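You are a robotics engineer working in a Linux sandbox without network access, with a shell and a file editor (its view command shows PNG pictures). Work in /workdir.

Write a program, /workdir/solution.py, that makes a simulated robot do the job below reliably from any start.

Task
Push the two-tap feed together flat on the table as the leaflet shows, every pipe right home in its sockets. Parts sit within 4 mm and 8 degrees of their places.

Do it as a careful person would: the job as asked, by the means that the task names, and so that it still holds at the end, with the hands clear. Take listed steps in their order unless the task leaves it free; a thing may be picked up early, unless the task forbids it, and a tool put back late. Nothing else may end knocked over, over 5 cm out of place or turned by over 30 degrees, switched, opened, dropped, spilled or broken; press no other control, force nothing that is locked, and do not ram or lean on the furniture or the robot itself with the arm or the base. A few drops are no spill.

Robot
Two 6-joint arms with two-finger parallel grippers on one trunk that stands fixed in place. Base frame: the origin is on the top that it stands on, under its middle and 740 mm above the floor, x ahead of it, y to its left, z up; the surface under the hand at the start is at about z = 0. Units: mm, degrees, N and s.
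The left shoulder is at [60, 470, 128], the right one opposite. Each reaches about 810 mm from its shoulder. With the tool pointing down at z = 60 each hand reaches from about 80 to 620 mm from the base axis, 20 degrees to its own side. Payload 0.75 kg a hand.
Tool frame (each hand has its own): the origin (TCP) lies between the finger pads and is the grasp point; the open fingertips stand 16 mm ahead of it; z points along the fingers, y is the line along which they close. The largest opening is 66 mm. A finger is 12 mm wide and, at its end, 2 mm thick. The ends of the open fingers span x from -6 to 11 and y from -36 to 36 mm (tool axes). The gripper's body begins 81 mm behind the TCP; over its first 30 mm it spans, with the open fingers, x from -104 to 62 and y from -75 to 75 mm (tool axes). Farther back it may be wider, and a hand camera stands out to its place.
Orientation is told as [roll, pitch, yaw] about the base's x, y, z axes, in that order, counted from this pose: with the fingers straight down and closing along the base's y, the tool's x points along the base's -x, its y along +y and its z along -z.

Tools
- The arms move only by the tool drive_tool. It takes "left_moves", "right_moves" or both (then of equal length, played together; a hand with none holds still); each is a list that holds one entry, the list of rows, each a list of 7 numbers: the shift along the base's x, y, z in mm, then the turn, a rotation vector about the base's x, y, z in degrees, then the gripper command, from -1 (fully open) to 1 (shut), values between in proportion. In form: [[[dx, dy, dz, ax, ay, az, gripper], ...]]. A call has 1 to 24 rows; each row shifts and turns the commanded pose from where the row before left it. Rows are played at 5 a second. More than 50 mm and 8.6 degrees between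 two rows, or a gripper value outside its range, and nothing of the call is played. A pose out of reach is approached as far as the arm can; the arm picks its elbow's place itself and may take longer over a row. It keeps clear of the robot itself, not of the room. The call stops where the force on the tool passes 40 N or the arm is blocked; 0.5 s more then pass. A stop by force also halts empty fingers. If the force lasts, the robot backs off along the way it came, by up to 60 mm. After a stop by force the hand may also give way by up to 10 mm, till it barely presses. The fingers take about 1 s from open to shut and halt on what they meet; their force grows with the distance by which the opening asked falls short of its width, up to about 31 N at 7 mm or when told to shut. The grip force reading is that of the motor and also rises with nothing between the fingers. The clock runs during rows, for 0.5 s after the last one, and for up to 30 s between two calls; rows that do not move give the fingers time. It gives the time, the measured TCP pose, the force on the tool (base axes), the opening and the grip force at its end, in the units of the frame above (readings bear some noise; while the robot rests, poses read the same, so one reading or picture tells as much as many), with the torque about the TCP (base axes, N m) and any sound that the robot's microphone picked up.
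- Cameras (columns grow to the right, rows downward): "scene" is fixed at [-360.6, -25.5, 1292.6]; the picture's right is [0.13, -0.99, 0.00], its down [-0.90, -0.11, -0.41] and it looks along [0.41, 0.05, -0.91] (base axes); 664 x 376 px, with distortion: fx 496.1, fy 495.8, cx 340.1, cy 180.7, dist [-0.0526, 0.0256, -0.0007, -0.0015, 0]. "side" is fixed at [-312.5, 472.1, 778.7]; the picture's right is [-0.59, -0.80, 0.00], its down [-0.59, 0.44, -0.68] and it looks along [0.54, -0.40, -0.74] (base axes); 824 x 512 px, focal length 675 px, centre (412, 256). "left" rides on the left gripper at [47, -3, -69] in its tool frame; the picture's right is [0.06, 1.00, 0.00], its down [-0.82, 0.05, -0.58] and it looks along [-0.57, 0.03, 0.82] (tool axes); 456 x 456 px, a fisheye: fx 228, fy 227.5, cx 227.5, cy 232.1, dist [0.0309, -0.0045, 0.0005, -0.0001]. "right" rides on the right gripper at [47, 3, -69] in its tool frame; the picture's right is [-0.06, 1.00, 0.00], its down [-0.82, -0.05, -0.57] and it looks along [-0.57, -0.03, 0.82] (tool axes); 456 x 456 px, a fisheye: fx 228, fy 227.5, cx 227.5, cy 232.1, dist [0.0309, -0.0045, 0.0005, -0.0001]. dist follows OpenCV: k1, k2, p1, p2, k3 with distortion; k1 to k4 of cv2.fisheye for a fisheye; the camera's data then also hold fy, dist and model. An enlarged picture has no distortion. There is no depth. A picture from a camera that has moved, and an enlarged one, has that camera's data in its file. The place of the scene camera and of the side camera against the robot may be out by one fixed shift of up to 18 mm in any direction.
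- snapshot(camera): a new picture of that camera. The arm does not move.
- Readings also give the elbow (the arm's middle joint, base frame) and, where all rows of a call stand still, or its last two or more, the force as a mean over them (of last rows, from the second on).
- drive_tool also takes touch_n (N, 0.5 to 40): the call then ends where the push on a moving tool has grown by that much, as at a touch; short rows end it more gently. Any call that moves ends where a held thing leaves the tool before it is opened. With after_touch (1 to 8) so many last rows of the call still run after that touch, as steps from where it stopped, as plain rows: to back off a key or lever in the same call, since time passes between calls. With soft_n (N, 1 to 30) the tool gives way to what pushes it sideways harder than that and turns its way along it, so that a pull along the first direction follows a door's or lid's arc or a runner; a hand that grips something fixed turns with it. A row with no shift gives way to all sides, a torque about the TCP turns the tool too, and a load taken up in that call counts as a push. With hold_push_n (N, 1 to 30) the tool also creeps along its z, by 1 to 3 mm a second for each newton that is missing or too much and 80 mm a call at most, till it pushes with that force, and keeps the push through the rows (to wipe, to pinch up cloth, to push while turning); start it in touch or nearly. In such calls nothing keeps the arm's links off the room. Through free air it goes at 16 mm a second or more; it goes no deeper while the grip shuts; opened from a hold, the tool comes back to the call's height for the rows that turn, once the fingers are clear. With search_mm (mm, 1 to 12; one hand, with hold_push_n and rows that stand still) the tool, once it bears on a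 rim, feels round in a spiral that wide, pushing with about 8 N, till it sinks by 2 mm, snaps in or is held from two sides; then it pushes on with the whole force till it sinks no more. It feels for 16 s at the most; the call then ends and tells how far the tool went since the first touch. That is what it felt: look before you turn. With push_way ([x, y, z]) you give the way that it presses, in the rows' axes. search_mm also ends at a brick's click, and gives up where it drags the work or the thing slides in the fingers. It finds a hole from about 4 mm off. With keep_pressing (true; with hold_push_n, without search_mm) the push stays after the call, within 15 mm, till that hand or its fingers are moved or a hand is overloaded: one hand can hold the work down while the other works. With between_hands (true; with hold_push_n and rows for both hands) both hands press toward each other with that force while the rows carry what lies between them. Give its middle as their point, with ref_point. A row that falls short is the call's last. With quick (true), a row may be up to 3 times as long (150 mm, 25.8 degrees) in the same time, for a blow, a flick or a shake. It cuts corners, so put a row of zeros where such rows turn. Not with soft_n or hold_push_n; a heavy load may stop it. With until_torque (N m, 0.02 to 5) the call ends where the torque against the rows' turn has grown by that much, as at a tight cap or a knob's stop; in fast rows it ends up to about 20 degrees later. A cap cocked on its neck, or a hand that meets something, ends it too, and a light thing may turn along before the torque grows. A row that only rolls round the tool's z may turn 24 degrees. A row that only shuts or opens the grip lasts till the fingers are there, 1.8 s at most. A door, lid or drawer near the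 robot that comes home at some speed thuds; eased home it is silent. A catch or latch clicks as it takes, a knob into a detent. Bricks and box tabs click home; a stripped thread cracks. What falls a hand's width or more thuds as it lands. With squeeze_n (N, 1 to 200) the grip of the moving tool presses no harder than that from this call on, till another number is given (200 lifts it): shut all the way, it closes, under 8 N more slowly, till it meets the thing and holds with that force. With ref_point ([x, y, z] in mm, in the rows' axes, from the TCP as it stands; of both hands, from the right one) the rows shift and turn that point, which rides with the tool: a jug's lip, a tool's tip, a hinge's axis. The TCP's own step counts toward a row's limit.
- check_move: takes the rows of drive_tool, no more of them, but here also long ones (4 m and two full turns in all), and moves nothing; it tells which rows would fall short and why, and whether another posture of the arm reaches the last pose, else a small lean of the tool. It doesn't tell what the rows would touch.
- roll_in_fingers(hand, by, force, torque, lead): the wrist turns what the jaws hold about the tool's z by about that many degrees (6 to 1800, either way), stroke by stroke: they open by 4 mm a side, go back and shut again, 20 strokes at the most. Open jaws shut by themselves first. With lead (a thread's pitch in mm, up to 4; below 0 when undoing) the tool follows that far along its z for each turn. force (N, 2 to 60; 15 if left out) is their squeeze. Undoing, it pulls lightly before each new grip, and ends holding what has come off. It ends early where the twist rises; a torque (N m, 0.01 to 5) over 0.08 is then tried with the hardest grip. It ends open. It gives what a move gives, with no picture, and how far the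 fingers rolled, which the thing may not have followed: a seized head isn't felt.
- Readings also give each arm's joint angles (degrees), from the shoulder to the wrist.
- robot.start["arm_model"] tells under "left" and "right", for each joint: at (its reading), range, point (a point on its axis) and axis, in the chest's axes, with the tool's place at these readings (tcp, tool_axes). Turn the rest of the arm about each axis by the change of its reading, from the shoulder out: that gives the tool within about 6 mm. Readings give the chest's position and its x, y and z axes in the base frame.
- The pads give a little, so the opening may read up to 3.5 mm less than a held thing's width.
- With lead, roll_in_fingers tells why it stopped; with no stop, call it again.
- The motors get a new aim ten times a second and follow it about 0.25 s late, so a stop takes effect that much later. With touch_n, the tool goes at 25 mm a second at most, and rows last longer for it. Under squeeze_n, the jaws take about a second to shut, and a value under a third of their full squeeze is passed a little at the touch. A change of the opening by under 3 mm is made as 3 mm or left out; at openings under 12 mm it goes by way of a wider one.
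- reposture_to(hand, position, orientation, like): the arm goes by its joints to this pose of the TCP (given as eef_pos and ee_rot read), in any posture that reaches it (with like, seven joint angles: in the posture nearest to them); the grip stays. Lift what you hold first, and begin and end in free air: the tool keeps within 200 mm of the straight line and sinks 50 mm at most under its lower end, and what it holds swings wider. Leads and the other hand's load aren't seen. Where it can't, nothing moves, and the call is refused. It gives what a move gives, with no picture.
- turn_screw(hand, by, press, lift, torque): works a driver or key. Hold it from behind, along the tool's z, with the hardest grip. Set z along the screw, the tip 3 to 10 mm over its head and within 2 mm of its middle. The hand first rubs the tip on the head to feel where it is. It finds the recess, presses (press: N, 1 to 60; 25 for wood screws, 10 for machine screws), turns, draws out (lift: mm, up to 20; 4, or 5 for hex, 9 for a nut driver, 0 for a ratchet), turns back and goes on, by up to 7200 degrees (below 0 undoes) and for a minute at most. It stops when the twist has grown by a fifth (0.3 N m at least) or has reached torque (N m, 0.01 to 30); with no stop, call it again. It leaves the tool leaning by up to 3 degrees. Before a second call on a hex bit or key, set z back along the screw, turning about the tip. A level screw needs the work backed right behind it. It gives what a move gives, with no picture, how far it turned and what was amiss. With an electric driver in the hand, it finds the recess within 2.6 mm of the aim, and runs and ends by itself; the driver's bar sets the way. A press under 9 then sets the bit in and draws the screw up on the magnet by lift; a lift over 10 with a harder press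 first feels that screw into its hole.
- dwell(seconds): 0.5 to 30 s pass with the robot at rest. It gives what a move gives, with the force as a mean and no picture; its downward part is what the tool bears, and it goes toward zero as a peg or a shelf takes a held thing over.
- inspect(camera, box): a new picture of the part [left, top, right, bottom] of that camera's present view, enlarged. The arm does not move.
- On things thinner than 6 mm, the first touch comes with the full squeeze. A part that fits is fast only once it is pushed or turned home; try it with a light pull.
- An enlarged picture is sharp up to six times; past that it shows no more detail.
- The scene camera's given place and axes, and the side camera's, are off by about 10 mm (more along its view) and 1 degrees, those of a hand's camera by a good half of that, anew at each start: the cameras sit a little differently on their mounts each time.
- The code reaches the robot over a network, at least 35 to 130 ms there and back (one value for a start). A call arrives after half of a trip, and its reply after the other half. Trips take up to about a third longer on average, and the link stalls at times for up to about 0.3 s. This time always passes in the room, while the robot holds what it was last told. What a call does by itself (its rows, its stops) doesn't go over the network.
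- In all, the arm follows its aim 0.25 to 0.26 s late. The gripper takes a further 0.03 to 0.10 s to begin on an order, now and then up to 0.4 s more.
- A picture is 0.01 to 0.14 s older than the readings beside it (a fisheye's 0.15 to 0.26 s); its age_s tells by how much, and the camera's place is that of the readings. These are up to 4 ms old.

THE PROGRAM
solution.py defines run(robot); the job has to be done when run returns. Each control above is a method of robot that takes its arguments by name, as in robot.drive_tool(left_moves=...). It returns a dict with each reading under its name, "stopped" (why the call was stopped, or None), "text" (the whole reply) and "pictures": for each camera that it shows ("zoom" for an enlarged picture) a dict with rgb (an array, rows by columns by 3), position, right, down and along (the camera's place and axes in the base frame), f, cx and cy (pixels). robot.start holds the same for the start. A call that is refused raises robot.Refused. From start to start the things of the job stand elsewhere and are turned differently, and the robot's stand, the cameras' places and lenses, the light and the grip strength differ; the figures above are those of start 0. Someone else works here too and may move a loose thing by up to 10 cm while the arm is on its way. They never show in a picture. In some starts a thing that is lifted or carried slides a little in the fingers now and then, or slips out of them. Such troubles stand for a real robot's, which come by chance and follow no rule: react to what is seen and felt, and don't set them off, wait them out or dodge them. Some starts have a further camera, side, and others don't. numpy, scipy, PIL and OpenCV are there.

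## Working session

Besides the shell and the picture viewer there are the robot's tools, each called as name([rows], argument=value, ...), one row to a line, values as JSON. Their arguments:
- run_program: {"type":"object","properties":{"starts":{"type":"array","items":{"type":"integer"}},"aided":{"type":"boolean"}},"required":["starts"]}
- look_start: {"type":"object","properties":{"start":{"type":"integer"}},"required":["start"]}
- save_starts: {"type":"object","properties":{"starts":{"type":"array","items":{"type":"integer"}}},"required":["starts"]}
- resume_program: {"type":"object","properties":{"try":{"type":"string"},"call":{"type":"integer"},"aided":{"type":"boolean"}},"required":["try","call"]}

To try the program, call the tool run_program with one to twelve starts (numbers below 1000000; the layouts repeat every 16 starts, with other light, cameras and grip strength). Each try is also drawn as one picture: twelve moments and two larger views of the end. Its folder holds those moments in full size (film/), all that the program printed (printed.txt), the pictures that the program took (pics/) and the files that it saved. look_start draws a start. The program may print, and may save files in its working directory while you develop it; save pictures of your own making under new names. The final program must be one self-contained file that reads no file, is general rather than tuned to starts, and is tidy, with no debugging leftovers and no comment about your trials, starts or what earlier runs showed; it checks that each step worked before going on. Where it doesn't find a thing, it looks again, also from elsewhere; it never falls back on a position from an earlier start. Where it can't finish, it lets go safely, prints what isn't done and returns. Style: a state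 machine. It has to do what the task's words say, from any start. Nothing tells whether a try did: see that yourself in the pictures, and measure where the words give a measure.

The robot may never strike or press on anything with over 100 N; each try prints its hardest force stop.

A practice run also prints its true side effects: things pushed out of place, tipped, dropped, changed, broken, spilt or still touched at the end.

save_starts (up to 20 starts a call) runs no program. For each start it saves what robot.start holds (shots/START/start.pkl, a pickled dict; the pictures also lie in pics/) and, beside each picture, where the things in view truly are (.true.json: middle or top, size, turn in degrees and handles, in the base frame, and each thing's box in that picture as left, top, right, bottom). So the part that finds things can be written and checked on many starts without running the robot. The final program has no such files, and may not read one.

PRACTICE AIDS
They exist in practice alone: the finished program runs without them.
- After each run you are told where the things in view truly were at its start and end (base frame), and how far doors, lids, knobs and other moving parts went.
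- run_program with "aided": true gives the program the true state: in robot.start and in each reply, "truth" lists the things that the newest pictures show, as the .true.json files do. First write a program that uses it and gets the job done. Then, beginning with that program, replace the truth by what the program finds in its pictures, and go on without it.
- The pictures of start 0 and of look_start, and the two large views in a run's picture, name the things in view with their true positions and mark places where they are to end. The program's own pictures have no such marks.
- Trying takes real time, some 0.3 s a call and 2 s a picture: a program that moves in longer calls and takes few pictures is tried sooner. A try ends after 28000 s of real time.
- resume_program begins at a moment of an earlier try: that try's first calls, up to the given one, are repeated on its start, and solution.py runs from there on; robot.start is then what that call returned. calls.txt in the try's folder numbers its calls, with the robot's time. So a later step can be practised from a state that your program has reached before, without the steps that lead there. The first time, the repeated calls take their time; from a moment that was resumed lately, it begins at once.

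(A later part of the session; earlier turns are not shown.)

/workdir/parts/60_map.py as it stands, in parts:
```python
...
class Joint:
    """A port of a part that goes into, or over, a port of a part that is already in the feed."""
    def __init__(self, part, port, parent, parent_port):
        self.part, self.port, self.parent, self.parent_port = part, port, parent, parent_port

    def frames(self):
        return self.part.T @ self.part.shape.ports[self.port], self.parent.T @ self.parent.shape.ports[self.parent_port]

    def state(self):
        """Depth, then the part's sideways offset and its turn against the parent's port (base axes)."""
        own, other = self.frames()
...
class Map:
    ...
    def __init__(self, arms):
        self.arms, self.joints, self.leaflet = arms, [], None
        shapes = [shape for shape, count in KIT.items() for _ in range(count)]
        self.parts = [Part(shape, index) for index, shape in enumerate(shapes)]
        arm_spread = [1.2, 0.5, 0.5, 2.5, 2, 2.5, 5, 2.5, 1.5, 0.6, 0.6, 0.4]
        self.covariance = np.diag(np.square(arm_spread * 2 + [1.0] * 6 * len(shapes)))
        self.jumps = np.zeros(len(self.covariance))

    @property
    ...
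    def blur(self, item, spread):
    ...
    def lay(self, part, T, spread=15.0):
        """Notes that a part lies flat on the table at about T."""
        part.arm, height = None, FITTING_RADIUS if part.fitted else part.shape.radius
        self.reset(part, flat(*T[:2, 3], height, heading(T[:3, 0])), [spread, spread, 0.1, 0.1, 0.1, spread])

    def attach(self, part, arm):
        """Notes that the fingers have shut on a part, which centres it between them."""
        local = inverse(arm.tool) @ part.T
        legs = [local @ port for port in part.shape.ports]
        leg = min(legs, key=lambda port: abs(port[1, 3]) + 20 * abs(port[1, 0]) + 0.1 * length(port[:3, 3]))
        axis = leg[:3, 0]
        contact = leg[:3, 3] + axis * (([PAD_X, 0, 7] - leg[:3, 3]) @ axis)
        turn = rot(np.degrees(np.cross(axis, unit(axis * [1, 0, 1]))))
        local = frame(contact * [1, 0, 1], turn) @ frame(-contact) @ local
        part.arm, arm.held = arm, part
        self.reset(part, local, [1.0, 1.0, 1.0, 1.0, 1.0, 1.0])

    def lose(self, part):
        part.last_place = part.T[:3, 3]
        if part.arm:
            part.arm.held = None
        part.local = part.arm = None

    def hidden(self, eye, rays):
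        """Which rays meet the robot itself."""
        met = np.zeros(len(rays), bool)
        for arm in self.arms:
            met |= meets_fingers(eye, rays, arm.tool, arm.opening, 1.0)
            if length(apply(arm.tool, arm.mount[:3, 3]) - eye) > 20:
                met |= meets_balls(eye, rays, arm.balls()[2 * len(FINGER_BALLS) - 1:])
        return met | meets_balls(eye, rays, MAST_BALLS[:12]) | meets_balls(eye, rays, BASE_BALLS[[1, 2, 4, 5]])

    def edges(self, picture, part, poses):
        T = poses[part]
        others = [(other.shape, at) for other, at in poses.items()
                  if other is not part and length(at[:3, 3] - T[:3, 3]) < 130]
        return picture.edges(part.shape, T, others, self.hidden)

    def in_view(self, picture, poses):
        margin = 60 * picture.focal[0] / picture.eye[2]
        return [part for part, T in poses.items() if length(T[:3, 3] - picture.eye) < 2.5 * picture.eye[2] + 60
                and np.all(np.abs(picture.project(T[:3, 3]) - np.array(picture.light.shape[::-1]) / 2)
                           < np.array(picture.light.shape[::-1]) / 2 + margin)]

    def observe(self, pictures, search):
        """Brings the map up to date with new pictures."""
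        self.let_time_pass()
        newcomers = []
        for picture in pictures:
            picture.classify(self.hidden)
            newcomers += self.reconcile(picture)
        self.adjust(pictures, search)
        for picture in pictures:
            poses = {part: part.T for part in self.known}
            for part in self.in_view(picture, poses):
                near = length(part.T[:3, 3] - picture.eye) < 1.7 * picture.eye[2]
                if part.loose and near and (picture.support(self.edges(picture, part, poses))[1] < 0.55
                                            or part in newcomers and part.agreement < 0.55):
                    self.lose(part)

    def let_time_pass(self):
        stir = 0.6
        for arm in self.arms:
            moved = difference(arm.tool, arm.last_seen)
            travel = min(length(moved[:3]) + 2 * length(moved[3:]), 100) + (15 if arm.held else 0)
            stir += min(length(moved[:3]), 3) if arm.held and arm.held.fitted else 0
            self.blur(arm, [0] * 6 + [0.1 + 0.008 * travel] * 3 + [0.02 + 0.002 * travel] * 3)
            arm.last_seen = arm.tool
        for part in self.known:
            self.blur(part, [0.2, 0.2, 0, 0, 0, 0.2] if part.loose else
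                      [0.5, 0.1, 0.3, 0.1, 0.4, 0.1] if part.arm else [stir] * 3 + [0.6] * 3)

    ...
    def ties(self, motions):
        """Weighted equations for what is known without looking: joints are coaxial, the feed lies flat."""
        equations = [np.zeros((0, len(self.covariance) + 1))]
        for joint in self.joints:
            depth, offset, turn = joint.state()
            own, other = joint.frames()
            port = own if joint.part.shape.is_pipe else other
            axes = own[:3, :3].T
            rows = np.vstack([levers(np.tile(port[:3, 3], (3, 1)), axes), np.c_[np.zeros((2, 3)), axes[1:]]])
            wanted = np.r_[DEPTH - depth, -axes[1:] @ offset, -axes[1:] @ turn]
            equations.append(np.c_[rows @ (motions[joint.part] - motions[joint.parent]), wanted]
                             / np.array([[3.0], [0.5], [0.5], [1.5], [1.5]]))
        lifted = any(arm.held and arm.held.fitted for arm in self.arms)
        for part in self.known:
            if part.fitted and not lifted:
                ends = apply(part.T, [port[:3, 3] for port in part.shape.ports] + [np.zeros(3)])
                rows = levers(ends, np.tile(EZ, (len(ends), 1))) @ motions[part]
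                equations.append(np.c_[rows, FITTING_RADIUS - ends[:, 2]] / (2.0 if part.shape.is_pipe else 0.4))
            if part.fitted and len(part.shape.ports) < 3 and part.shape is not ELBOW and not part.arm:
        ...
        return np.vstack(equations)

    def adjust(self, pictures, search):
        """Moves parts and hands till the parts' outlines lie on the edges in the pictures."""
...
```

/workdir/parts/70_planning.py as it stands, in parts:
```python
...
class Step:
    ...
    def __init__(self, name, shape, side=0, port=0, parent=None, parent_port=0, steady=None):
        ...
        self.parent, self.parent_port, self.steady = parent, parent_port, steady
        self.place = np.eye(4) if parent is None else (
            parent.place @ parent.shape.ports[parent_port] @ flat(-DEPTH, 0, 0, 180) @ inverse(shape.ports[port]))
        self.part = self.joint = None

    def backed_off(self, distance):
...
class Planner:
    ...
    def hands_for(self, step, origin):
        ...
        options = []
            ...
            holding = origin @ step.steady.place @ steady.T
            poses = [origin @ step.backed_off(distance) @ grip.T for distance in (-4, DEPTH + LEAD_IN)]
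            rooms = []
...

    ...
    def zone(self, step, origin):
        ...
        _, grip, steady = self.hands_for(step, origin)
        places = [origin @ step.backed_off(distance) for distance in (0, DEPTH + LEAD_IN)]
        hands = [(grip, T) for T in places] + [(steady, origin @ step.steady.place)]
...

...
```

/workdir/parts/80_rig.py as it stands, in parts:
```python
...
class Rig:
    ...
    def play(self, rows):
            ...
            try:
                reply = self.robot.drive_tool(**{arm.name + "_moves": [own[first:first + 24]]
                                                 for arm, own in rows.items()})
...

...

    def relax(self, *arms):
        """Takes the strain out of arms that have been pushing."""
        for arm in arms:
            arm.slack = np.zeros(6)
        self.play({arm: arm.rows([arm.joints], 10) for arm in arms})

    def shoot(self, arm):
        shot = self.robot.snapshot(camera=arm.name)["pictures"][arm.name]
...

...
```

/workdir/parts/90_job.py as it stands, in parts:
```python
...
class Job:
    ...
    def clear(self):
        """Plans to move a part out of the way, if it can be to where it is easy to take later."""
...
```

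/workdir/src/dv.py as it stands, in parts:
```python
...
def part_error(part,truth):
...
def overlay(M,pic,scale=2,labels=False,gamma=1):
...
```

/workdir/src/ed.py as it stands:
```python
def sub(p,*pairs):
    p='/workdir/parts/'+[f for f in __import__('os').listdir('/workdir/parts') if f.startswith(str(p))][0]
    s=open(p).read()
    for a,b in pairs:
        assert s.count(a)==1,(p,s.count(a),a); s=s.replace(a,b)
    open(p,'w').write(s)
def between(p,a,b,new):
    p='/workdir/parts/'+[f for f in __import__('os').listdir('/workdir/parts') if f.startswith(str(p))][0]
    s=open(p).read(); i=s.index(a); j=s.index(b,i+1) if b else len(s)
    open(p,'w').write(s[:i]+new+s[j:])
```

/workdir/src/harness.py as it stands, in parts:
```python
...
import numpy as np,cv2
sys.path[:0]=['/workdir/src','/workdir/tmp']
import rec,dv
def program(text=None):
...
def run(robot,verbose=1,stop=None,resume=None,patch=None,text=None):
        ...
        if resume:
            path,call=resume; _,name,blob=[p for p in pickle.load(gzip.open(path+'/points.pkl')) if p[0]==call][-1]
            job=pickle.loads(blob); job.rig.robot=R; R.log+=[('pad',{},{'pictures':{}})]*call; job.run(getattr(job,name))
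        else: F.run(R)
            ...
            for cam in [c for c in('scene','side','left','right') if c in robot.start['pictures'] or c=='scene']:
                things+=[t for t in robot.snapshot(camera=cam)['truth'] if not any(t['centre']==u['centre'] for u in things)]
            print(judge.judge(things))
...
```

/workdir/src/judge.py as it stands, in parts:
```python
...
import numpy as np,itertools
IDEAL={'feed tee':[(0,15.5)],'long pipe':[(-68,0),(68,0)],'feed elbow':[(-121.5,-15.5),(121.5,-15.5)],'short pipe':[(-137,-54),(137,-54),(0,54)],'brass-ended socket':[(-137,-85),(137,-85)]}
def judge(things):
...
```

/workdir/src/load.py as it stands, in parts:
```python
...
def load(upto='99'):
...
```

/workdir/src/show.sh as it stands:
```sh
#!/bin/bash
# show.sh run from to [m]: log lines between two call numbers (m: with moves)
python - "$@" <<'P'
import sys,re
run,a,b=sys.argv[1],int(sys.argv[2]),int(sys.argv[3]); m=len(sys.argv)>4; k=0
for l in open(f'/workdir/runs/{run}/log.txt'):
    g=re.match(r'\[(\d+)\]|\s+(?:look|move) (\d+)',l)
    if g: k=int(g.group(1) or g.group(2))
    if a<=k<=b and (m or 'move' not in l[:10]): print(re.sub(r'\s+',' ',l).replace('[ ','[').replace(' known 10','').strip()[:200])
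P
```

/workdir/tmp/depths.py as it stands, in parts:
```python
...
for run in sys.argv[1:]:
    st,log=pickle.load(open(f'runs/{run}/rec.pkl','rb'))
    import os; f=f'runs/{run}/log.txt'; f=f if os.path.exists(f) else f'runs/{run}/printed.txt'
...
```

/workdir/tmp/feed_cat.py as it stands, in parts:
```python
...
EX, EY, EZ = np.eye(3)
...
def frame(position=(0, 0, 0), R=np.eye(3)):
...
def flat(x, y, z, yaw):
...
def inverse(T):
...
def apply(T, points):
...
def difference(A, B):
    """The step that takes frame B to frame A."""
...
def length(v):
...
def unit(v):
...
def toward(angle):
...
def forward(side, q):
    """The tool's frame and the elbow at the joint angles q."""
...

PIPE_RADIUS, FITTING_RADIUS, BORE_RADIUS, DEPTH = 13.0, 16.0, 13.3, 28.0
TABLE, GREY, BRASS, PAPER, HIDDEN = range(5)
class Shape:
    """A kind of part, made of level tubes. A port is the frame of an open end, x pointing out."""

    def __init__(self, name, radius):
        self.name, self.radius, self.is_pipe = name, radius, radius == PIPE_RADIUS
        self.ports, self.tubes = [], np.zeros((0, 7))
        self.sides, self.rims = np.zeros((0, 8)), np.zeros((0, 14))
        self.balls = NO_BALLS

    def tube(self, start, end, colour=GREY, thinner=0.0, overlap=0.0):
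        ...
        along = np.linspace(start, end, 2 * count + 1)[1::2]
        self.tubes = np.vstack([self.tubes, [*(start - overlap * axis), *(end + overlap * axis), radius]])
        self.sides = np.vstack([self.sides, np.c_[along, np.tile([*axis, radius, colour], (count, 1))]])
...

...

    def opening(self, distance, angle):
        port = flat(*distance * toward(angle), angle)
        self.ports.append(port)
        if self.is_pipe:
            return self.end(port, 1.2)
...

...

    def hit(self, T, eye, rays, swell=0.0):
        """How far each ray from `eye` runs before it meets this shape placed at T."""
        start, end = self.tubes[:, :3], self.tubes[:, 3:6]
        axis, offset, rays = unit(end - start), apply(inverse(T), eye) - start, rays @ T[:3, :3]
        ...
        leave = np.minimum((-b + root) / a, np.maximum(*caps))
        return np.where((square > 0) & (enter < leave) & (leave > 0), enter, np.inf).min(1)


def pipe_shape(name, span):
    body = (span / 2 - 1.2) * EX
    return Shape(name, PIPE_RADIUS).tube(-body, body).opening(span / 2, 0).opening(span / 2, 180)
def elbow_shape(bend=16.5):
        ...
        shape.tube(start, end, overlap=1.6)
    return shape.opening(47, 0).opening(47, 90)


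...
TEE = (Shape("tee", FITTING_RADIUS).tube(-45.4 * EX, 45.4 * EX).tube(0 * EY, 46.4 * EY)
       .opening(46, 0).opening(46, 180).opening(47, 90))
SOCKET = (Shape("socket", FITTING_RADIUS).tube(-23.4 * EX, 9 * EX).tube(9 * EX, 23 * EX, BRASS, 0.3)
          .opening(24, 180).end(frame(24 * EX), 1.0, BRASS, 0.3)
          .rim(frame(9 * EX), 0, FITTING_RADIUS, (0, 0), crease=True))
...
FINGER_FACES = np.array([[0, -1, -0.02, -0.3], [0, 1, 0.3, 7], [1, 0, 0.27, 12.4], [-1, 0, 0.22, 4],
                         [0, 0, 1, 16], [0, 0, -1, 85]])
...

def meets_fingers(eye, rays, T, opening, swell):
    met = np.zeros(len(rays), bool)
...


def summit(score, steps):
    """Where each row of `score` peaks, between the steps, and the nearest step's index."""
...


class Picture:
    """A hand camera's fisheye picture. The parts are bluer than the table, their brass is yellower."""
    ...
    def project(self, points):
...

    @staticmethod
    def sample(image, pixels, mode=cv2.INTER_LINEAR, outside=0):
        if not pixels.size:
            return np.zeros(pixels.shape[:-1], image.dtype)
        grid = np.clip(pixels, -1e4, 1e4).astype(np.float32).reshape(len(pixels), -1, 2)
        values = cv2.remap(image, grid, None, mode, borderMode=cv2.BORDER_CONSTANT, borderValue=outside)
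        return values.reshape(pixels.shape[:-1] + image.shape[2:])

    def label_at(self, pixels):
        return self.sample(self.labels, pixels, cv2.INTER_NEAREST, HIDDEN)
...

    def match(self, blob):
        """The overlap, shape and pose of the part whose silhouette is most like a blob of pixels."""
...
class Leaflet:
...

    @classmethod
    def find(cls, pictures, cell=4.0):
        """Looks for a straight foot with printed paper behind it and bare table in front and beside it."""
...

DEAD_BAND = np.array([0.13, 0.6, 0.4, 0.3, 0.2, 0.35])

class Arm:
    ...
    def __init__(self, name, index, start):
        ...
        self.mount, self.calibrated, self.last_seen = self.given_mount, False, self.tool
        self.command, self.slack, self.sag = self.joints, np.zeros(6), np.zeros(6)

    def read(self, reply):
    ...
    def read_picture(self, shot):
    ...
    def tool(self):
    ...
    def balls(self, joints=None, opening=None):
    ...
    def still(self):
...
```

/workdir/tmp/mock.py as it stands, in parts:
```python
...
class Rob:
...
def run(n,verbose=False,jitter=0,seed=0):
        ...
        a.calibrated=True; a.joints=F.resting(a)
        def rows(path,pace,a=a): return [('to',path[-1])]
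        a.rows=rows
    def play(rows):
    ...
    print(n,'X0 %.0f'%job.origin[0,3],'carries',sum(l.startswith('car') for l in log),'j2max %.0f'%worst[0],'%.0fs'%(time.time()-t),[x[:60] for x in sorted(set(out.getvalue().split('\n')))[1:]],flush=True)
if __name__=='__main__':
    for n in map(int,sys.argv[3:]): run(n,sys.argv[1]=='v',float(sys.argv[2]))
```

View /workdir/tmp/a.png

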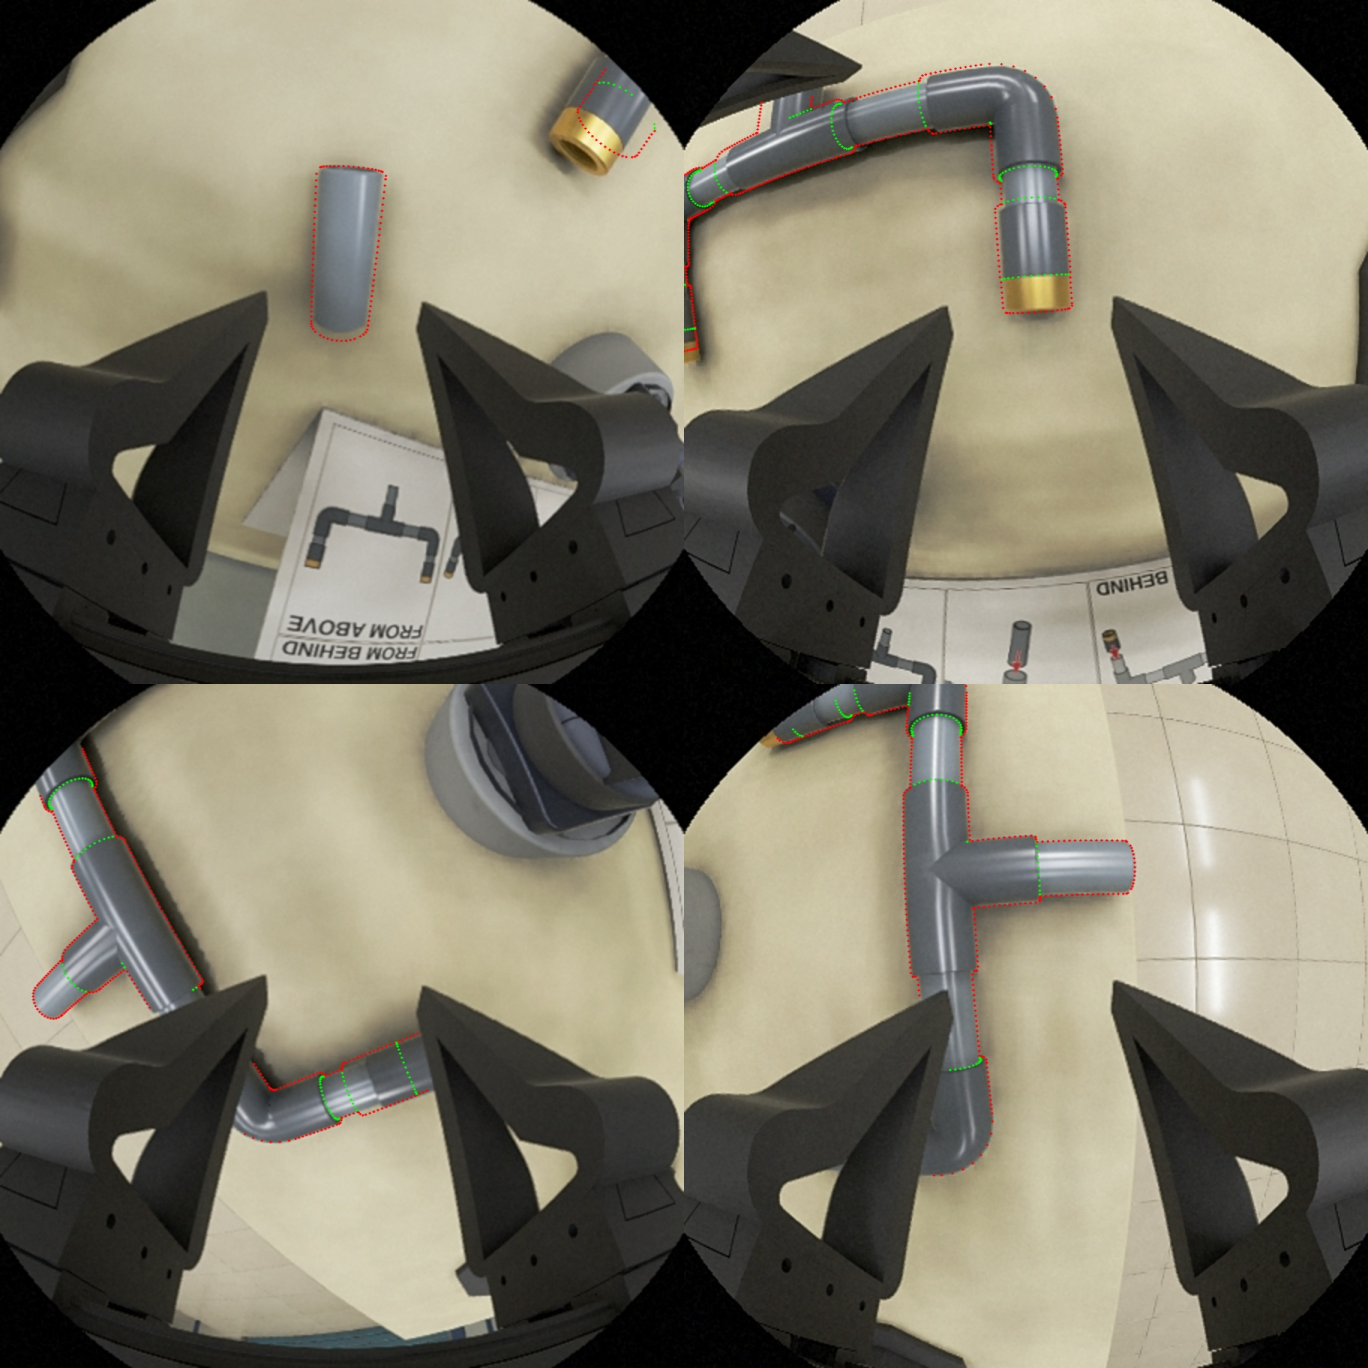

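```bash
cd /workdir
cat > tmp/e4.py <<'E'
import sys; sys.path.insert(0,'/workdir/src')
from ed import *
sub(30,("PIPE_RADIUS, FITTING_RADIUS, BORE_RADIUS, DEPTH = 13.0, 16.0, 13.3, 28.0","PIPE_RADIUS, FITTING_RADIUS, BORE_RADIUS = 13.0, 16.0, 13.3"),
('''    """A kind of part, made of level tubes. A port is the frame of an open end, x pointing out."""

    def __init__(self, name, radius):
        self.name, self.radius, self.is_pipe = name, radius, radius == PIPE_RADIUS
        self.ports, self.tubes = [], np.zeros((0, 7))
''','''    """A kind of part, made of level tubes. A port is the frame of an open end, x pointing out."""

    def __init__(self, name, radius):
        self.name, self.radius, self.is_pipe = name, radius, radius == PIPE_RADIUS
        self.ports, self.depths, self.tubes = [], [], np.zeros((0, 8))
'''),("*(end + overlap * axis), radius]])","*(end + overlap * axis), radius, colour]])"),
('''    def opening(self, distance, angle):
        port = flat(*distance * toward(angle), angle)
        self.ports.append(port)
''','''    def opening(self, distance, angle, depth=0.0):
        port = flat(*distance * toward(angle), angle)
        self.ports.append(port)
        self.depths.append(depth)
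'''),
('''    def hit(self, T, eye, rays, swell=0.0):
        """How far each ray from `eye` runs before it meets this shape placed at T."""
''','''    def hits(self, T, eye, rays, swell=0.0):
        """How far each ray from `eye` runs before it meets each tube of this shape placed at T."""
'''),("enter, np.inf).min(1)\n",'''enter, np.inf)

    def hit(self, T, eye, rays, swell=0.0):
        return self.hits(T, eye, rays, swell).min(1)
'''),("shape.opening(47, 0).opening(47, 90)","shape.opening(47, 0, 29).opening(47, 90, 29)"),
(".opening(46, 0).opening(46, 180).opening(47, 90))",".opening(46, 0, 28).opening(46, 180, 28).opening(47, 90, 29))"),
(".opening(24, 180)",".opening(24, 180, 23.5)"))
between(40,"def meets_fingers","def summit",'''def meets_solid(eye, rays, faces):
    """Which rays meet a convex solid; each face is an outward normal and a distance."""
    slope = rays @ faces[:, :3].T + 1e-12
    reach = (faces[:, 3] - faces[:, :3] @ eye) / slope
    return np.where(slope < 0, reach, 0).max(1) < np.where(slope > 0, reach, np.inf).min(1)


def meets_fingers(eye, rays, T, opening):
    left, right = (meets_solid(apply(inverse(T), eye) * mirror - opening / 2 * EY, rays @ T[:3, :3] * mirror,
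                               FINGER_FACES + [0, 0, 0, 1]) for mirror in ([1, 1, 1], [1, -1, 1]))
    return left | right


''')
sub(40,('''    def match(self, blob):''','''    def likeness(self, shape, poses, others):
        """For poses along a straight part's axis: on how many spots of that line the labels are as they should be."""
        spots = apply(poses[len(poses) // 2], [(x, y, 0) for x in range(-90, 91) for y in (-9, -5, 0, 5, 9)])
        labels, rays = self.label_at(self.project(spots)), unit(spots - self.eye)
        rest = np.full(len(rays), np.inf)
        for other, T in others:
            rest = np.minimum(rest, other.hit(T, self.eye, rays))
        usable = (labels != HIDDEN) & (labels != PAPER)
        scores = []
        for T in poses:
            hits = shape.hits(T, self.eye, rays)
            expected = np.where(hits.min(1) < rest, shape.tubes[hits.argmin(1), 7], labels)
            expected[np.isinf(hits.min(1)) & np.isinf(rest)] = TABLE
            scores.append(np.sum((expected == labels) & usable) / 5)
        return np.array(scores)

    def match(self, blob):'''),
('''    @classmethod
    def find(''','''    def meets(self, eye, rays):
        return meets_solid(apply(inverse(self.T), eye), rays @ self.T[:3, :3], np.vstack([self.faces, [0, 0, -1, 0]]))

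    @classmethod
    def find('''))
sub(50,("[0.13, 0.6, 0.4, 0.3, 0.2, 0.35]","[0.11, 0.62, 0.34, 0.15, 0.13, 0.15]"),
("self.command, self.slack, self.sag = self.joints, np.zeros(6), np.zeros(6)","self.command, self.sag = self.joints, np.zeros(6)"))
between(50,"    def rows(",None,'''    def rows_to(self, command):
        step = difference(*(forward(self.side, q)[0] for q in (command, self.command)))
        count, self.command = int(max(length(step[:3]) / 48, length(step[3:]) / 8.3)) + 1, command
        return [(step / count).tolist() + [self.grip]] * count

    def rows(self, path, pace):
        """Rows that lead the readings along a path of joint angles, ahead of them by the joints' friction."""
        rows, here = [], self.joints
        for target in path:
            change = difference(*(forward(self.side, q)[0] for q in (target, here)))
            count = int(max(length(change[:3]) / pace, length(change[3:]) / 7, np.abs(target - here).max() / 7)) + 1
            way = np.sign(target - here) * (np.abs(target - here) > 0.05)
            for here in np.linspace(here, np.where(way, target, here), count + 1)[1:]:
                rows += self.rows_to(here - self.sag + DEAD_BAND * way)
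            rows.append(self.still())
        return rows + [self.still()] * 2 + self.rows_to(here - self.sag)

    def note_sag(self):
        self.sag = self.joints - self.command


''')
sub(60,('''        self.part, self.port, self.parent, self.parent_port = part, port, parent, parent_port

''','''        self.part, self.port, self.parent, self.parent_port = part, port, parent, parent_port

    @property
    def home(self):
        return self.part.shape.depths[self.port] + self.parent.shape.depths[self.parent_port]

'''),("meets_fingers(eye, rays, arm.tool, arm.opening, 1.0)","meets_fingers(eye, rays, arm.tool, arm.opening)"),
('''        """Which rays meet the robot itself."""
        met = np.zeros(len(rays), bool)
''','''        """Which rays meet the robot itself or the leaflet."""
        met = self.leaflet.meets(eye, rays) if self.leaflet else np.zeros(len(rays), bool)
'''),("np.r_[DEPTH - depth,","np.r_[joint.home - depth,"),
("np.array([[3.0], [0.5], [0.5], [1.5], [1.5]]))","np.array([[0.8 if depth > joint.home else 8], [0.5], [0.5], [1.2], [1.2]]))"))
between(60,"    def edges(self, picture, part, poses)","    def in_view(",'''    @staticmethod
    def neighbours(part, poses):
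        return [(other.shape, T) for other, T in poses.items()
                if other is not part and length(T[:3, 3] - poses[part][:3, 3]) < 150]

    def edges(self, picture, part, poses):
        return picture.edges(part.shape, poses[part], self.neighbours(part, poses), self.hidden)

''')
sub(60,('''        self.adjust(pictures, search)
''','''        self.adjust(pictures, search)
        if self.find_slides(pictures):
            self.adjust(pictures, search)
'''),('''    def let_time_pass(self):
        stir = 0.6
''','''    def find_slides(self, pictures):
        """Edges say little of how far a straight part has slid in the fingers or out of its joint; labels do."""
        poses, shifts, found = {part: part.T for part in self.known}, np.arange(-30, 31, 2), False
        for part, T in poses.items():
            if (part.shape.is_pipe or part.shape is SOCKET) and not part.loose \\
                    and not any(joint.parent is part for joint in self.joints):
                slid = [T @ frame(shift * EX) for shift in shifts]
                scores = np.zeros(len(shifts)) + sum(
                    picture.likeness(part.shape, slid, self.neighbours(part, poses)) for picture in pictures
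                    if length(T[:3, 3] - picture.eye) < 1.5 * picture.eye[2] + 20)
                scores -= 0.4 * np.abs(shifts)
                if scores.max() > scores[shifts == 0] + 2.5:
                    part.local, found = part.local @ frame(shifts[scores.argmax()] * EX), True
                    self.blur(part, [3, 3, 1, 1, 1, 1])
        return found

    def let_time_pass(self):
        stir, self.stir = self.stir, 0.4
'''),("stir += min(length(moved[:3]), 3) if arm.held and arm.held.fitted else 0","stir += min(length(moved[:3]), 10) if arm.held and arm.held.fitted and arm.held.seen_held else 0"),
("[stir] * 3 + [0.6] * 3)","[stir] * 3 + [0.3 + 0.3 * stir] * 3)"))
sub(60,(" and arm.held.seen_held else 0"," else 0"),('''            moved = difference(arm.tool, arm.last_seen)
''','''            moved = difference(arm.tool, arm.last_seen)
            if arm.held and arm.held.fitted:
                stir += length(arm.held.T[:3, 3] - arm.held.last_place)
'''),("            stir += min(length(moved[:3]), 10) if arm.held and arm.held.fitted else 0\n",""),
("        self.jumps = np.zeros(len(self.covariance))\n","        self.jumps, self.stir = np.zeros(len(self.covariance)), 0.0\n"),
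('''        self.adjust(pictures, search)
        for picture in pictures:
''','''        self.adjust(pictures, search)
        for part in self.known:
            part.last_place = part.T[:3, 3]
        for picture in pictures:
'''),("        part.last_place = part.T[:3, 3]\n        if part.arm:\n            part.arm.held = None\n","        if part.arm:\n            part.last_place, part.arm.held = part.T[:3, 3], None\n"),
("        part.arm, arm.held = arm, part\n","        part.arm, arm.held = arm, part\n        self.stir += 1.0 * part.fitted\n"),
("        part.arm, height = None, FITTING_RADIUS if part.fitted else part.shape.radius\n","        part.arm, height = None, FITTING_RADIUS if part.fitted else part.shape.radius\n        self.stir += 1.5 * part.fitted\n"))
sub(70,('''        self.place = np.eye(4) if parent is None else (
            parent.place @ parent.shape.ports[parent_port] @ flat(-DEPTH, 0, 0, 180) @ inverse(shape.ports[port]))
        self.part = self.joint = None
''','''        self.part, self.place, self.depth = None, np.eye(4), 0.0
        if parent:
            self.depth = shape.depths[port] + parent.shape.depths[parent_port]
            mouth = parent.place @ parent.shape.ports[parent_port]
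            self.place = mouth @ flat(-self.depth, 0, 0, 180) @ inverse(shape.ports[port])
'''),("(-4, DEPTH + LEAD_IN)","(-4, step.depth + LEAD_IN)"),("(0, DEPTH + LEAD_IN)","(0, step.depth + LEAD_IN)"))
between(80,"    def relax(","    def shoot(",'''    def relax(self, *arms):
        """Takes the strain out of arms that have been pushing."""
        self.play({arm: arm.rows_to(arm.joints - arm.sag) for arm in arms})

''')
E
python tmp/e4.py
sed -i "s/(-121.5,-15.5),(121.5,-15.5)/(-120.5,-15.5),(120.5,-15.5)/; s/(-137,-54),(137,-54),(0,54)/(-136,-53),(136,-53),(0,53)/; s/(-137,-85),(137,-85)/(-136,-88.5),(136,-88.5)/" src/judge.py
cat > src/replay.py <<'E'
"""feeds a recorded try's readings and pictures to the present Map, from a checkpoint on"""
import sys,pickle,gzip,time,os; sys.path.insert(0,'/workdir/src')
import harness,rec,dv; import numpy as np,cv2
def replay(run,first,last,verbose=1,hook=None,F=None,save=()):
    F=F or harness.program(); path=f'/workdir/runs/{run}'
    start,log=pickle.load(open(path+'/rec.pkl','rb')); points=pickle.load(gzip.open(path+'/points.pkl'))
    k0,_,blob=[p for p in points if p[0]<=first][-1]; job=pickle.loads(blob); M=job.map; arms=M.arms
    if not hasattr(M,'stir'): M.stir=0.
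    for p in M.known: p.last_place=p.T[:3,3]
    slides=[]; fs=F.Map.find_slides
    def fs2(self,pics):
        before={p:p.T for p in self.known}; r=fs(self,pics)
        slides.extend('%s slid %.0f'%(p.shape.name,F.length((p.T-T)[:3,3])) for p,T in before.items() if F.length((p.T-T)[:3,3])>1); return r
    F.Map.find_slides=fs2
    pics=[]; stats=[]
    for k in range(k0,min(last,len(log))):
        name,kw,r=log[k]
        if name=='snapshot':
            a=arms[kw['camera']=='right']; s=dict(r['pictures'][a.name]); s['rgb']=cv2.imdecode(s['rgb'],1); a.read_picture(s); pics.append((F.Picture(s,a),r.get('truth') or []))
            if k+1<len(log) and log[k+1][0]=='snapshot' and len(pics)<2 and log[k+1][1]!=kw and not any(p[0]==k+1 for p in points): continue
            t=time.time(); M.observe([p for p,_ in pics],F.SEARCH); t=time.time()-t; truth=sum([x for _,x in pics],[])
            seen=[p for p in M.known if p.seen>12]; e=np.array([dv.part_error(p,truth) for p in seen]).reshape(-1,3); ok=np.isfinite(e[:,0])&(F.length(e)<40)
            e=e[ok]; seen=[p for p,o in zip(seen,ok) if o]; e=e-np.median(e,0) if len(e) else e
            agree=sum(p.seen for p in seen)/max(1,sum(p.seen/p.agreement for p in seen)); worst=F.length(e).max() if len(e) else 0
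            stats.append((k+1,agree,worst,t))
            if verbose>1 or verbose and (slides or worst>2.5 or agree<.55): print(k+1,'agree %.2f worst %.1f'%(agree,worst),seen and seen[F.length(e).argmax()].shape.name,*slides,'lost %d'%len(M.lost) if M.lost else '')
            if hook: hook(k+1,M,[p for p,_ in pics],truth)
            if k+1 in save:
                for p,_ in pics: cv2.imwrite(f'/workdir/tmp/r{k+1}_{p.arm.name}.png',dv.overlay(M,p,2,gamma=.8)); cv2.imwrite(f'/workdir/tmp/l{k+1}_{p.arm.name}.png',dv.overlay(M,p,2,True,gamma=.8))
            pics=[]; slides.clear()
        elif name=='drive_tool':
            for a in arms:
                a.read(r); rows=kw.get(a.name+'_moves')
                if not rows: continue
                g=rows[0][-1][6]
                if g==1 and a.grip<1 and 21<a.opening<34:
                    M.attach(min((p for p in M.known if p.shape.is_pipe==(a.opening<27.5) and not p.arm),key=lambda p:F.length(p.balls[:,:3]-a.tool[:3,3]).min()),a)
                elif a.held and (g<1 or a.opening<18):
                    p=a.held; T=p.T; a.held=None; M.lay(p,T,3.0)
                elif a.held and len(rows[0])>12 and not a.held.fitted: M.blur(a.held,[3,0,2,0,3,0])
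                a.grip=g
        for kk,_,blob in points:
            if kk==k+1:
                O=pickle.loads(blob).map
                for p,o in zip(M.parts,O.parts):
                    p.fitted=o.fitted
                    if p.shape.is_pipe and p.local is not None and o.local is not None and p.T[:3,0]@o.T[:3,0]<0: p.local=p.local@F.flat(0,0,0,180)
                M.joints=[F.Joint(M.parts[O.parts.index(j.part)],j.port,M.parts[O.parts.index(j.parent)],j.parent_port) for j in O.joints]
                if M.leaflet is None: M.leaflet=O.leaflet
    F.Map.find_slides=fs
    s=np.array(stats); print(run,len(s),'looks; agree',np.percentile(s[:,1],[0,10,50]).round(2).tolist(),'worst',np.percentile(s[:,2],[50,90,100]).round(1).tolist(),'time %.1f'%s[:,3].mean())
    return M
if __name__=='__main__': replay(sys.argv[1],int(sys.argv[2]),int(sys.argv[3]),int(sys.argv[4]) if len(sys.argv)>4 else 1,save=list(map(int,sys.argv[5:])))
E
export OMP_NUM_THREADS=1 OPENBLAS_NUM_THREADS=1; (python src/replay.py 017_start4 453 830 > tmp/m1.txt 2>&1 & python src/replay.py 017_start0 50 660 > tmp/m2.txt 2>&1; wait); cat tmp/m1.txt tmp/m2.txt | cut -c1-200
```

```text
495 agree 0.74 worst 2.8 short pipe 
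529 agree 0.77 worst 2.6 short pipe 
533 agree 0.78 worst 3.9 short pipe 
537 agree 0.79 worst 4.4 short pipe 
541 agree 0.79 worst 4.4 short pipe 
604 agree 0.75 worst 3.2 short pipe 
607 agree 0.75 worst 3.3 tee 
610 agree 0.74 worst 3.3 tee 
616 agree 0.76 worst 2.9 tee 
620 agree 0.73 worst 3.9 tee 
623 agree 0.76 worst 3.4 tee 
629 agree 0.75 worst 3.9 tee 
634 agree 0.76 worst 4.2 tee 
638 agree 0.77 worst 4.5 tee 
642 agree 0.70 worst 5.4 short pipe 
646 agree 0.70 worst 4.4 short pipe 
651 agree 0.81 worst 3.3 short pipe 
721 agree 0.74 worst 1.6 long pipe short pipe slid 8 
726 agree 0.70 worst 14.0 short pipe short pipe slid 14 
736 agree 0.80 worst 3.9 socket 
739 agree 0.82 worst 4.0 socket 
744 agree 0.58 worst 3.3 socket 
749 agree 0.76 worst 2.9 socket 
761 agree 0.81 worst 6.0 socket 
764 agree 0.80 worst 5.1 socket 
017_start4 94 looks; agree [0.58, 0.73, 0.79] worst [1.7, 4.0, 14.0] time 0.4
53 agree 0.77 worst 2.9 long pipe 
68 agree 0.68 worst 2.5 tee 
74 agree 0.70 worst 2.7 tee 
79 agree 0.71 worst 2.5 tee 
87 agree 0.61 worst 3.3 long pipe 
95 agree 0.63 worst 3.0 long pipe 
126 agree 0.72 worst 2.7 elbow 
162 agree 0.80 worst 2.5 socket 
173 agree 0.75 worst 2.6 socket 
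177 agree 0.76 worst 2.8 socket 
182 agree 0.75 worst 2.7 socket 
195 agree 0.87 worst 2.5 socket 
222 agree 0.78 worst 2.8 long pipe 
405 agree 0.75 worst 2.8 short pipe 
410 agree 0.70 worst 2.6 short pipe 
416 agree 0.67 worst 2.8 socket 
422 agree 0.69 worst 2.7 socket 
432 agree 0.71 worst 3.0 socket 
485 agree 0.73 worst 3.5 short pipe 
505 agree 0.68 worst 3.9 short pipe 
537 agree 0.69 worst 3.8 short pipe 
555 agree 0.71 worst 3.6 short pipe 
560 agree 0.71 worst 4.8 short pipe 
564 agree 0.71 worst 5.1 short pipe 
568 agree 0.72 worst 4.9 short pipe 
572 agree 0.69 worst 4.7 short pipe 
577 agree 0.77 worst 3.0 long pipe 
618 agree 0.65 worst 4.9 short pipe 
623 agree 0.68 worst 6.5 short pipe 
627 agree 0.69 worst 5.5 short pipe 
631 agree 0.69 worst 5.7 short pipe 
635 agree 0.70 worst 4.6 short pipe 
017_start0 133 looks; agree [0.61, 0.68, 0.73] worst [1.9, 3.3, 6.5] time 0.4
```

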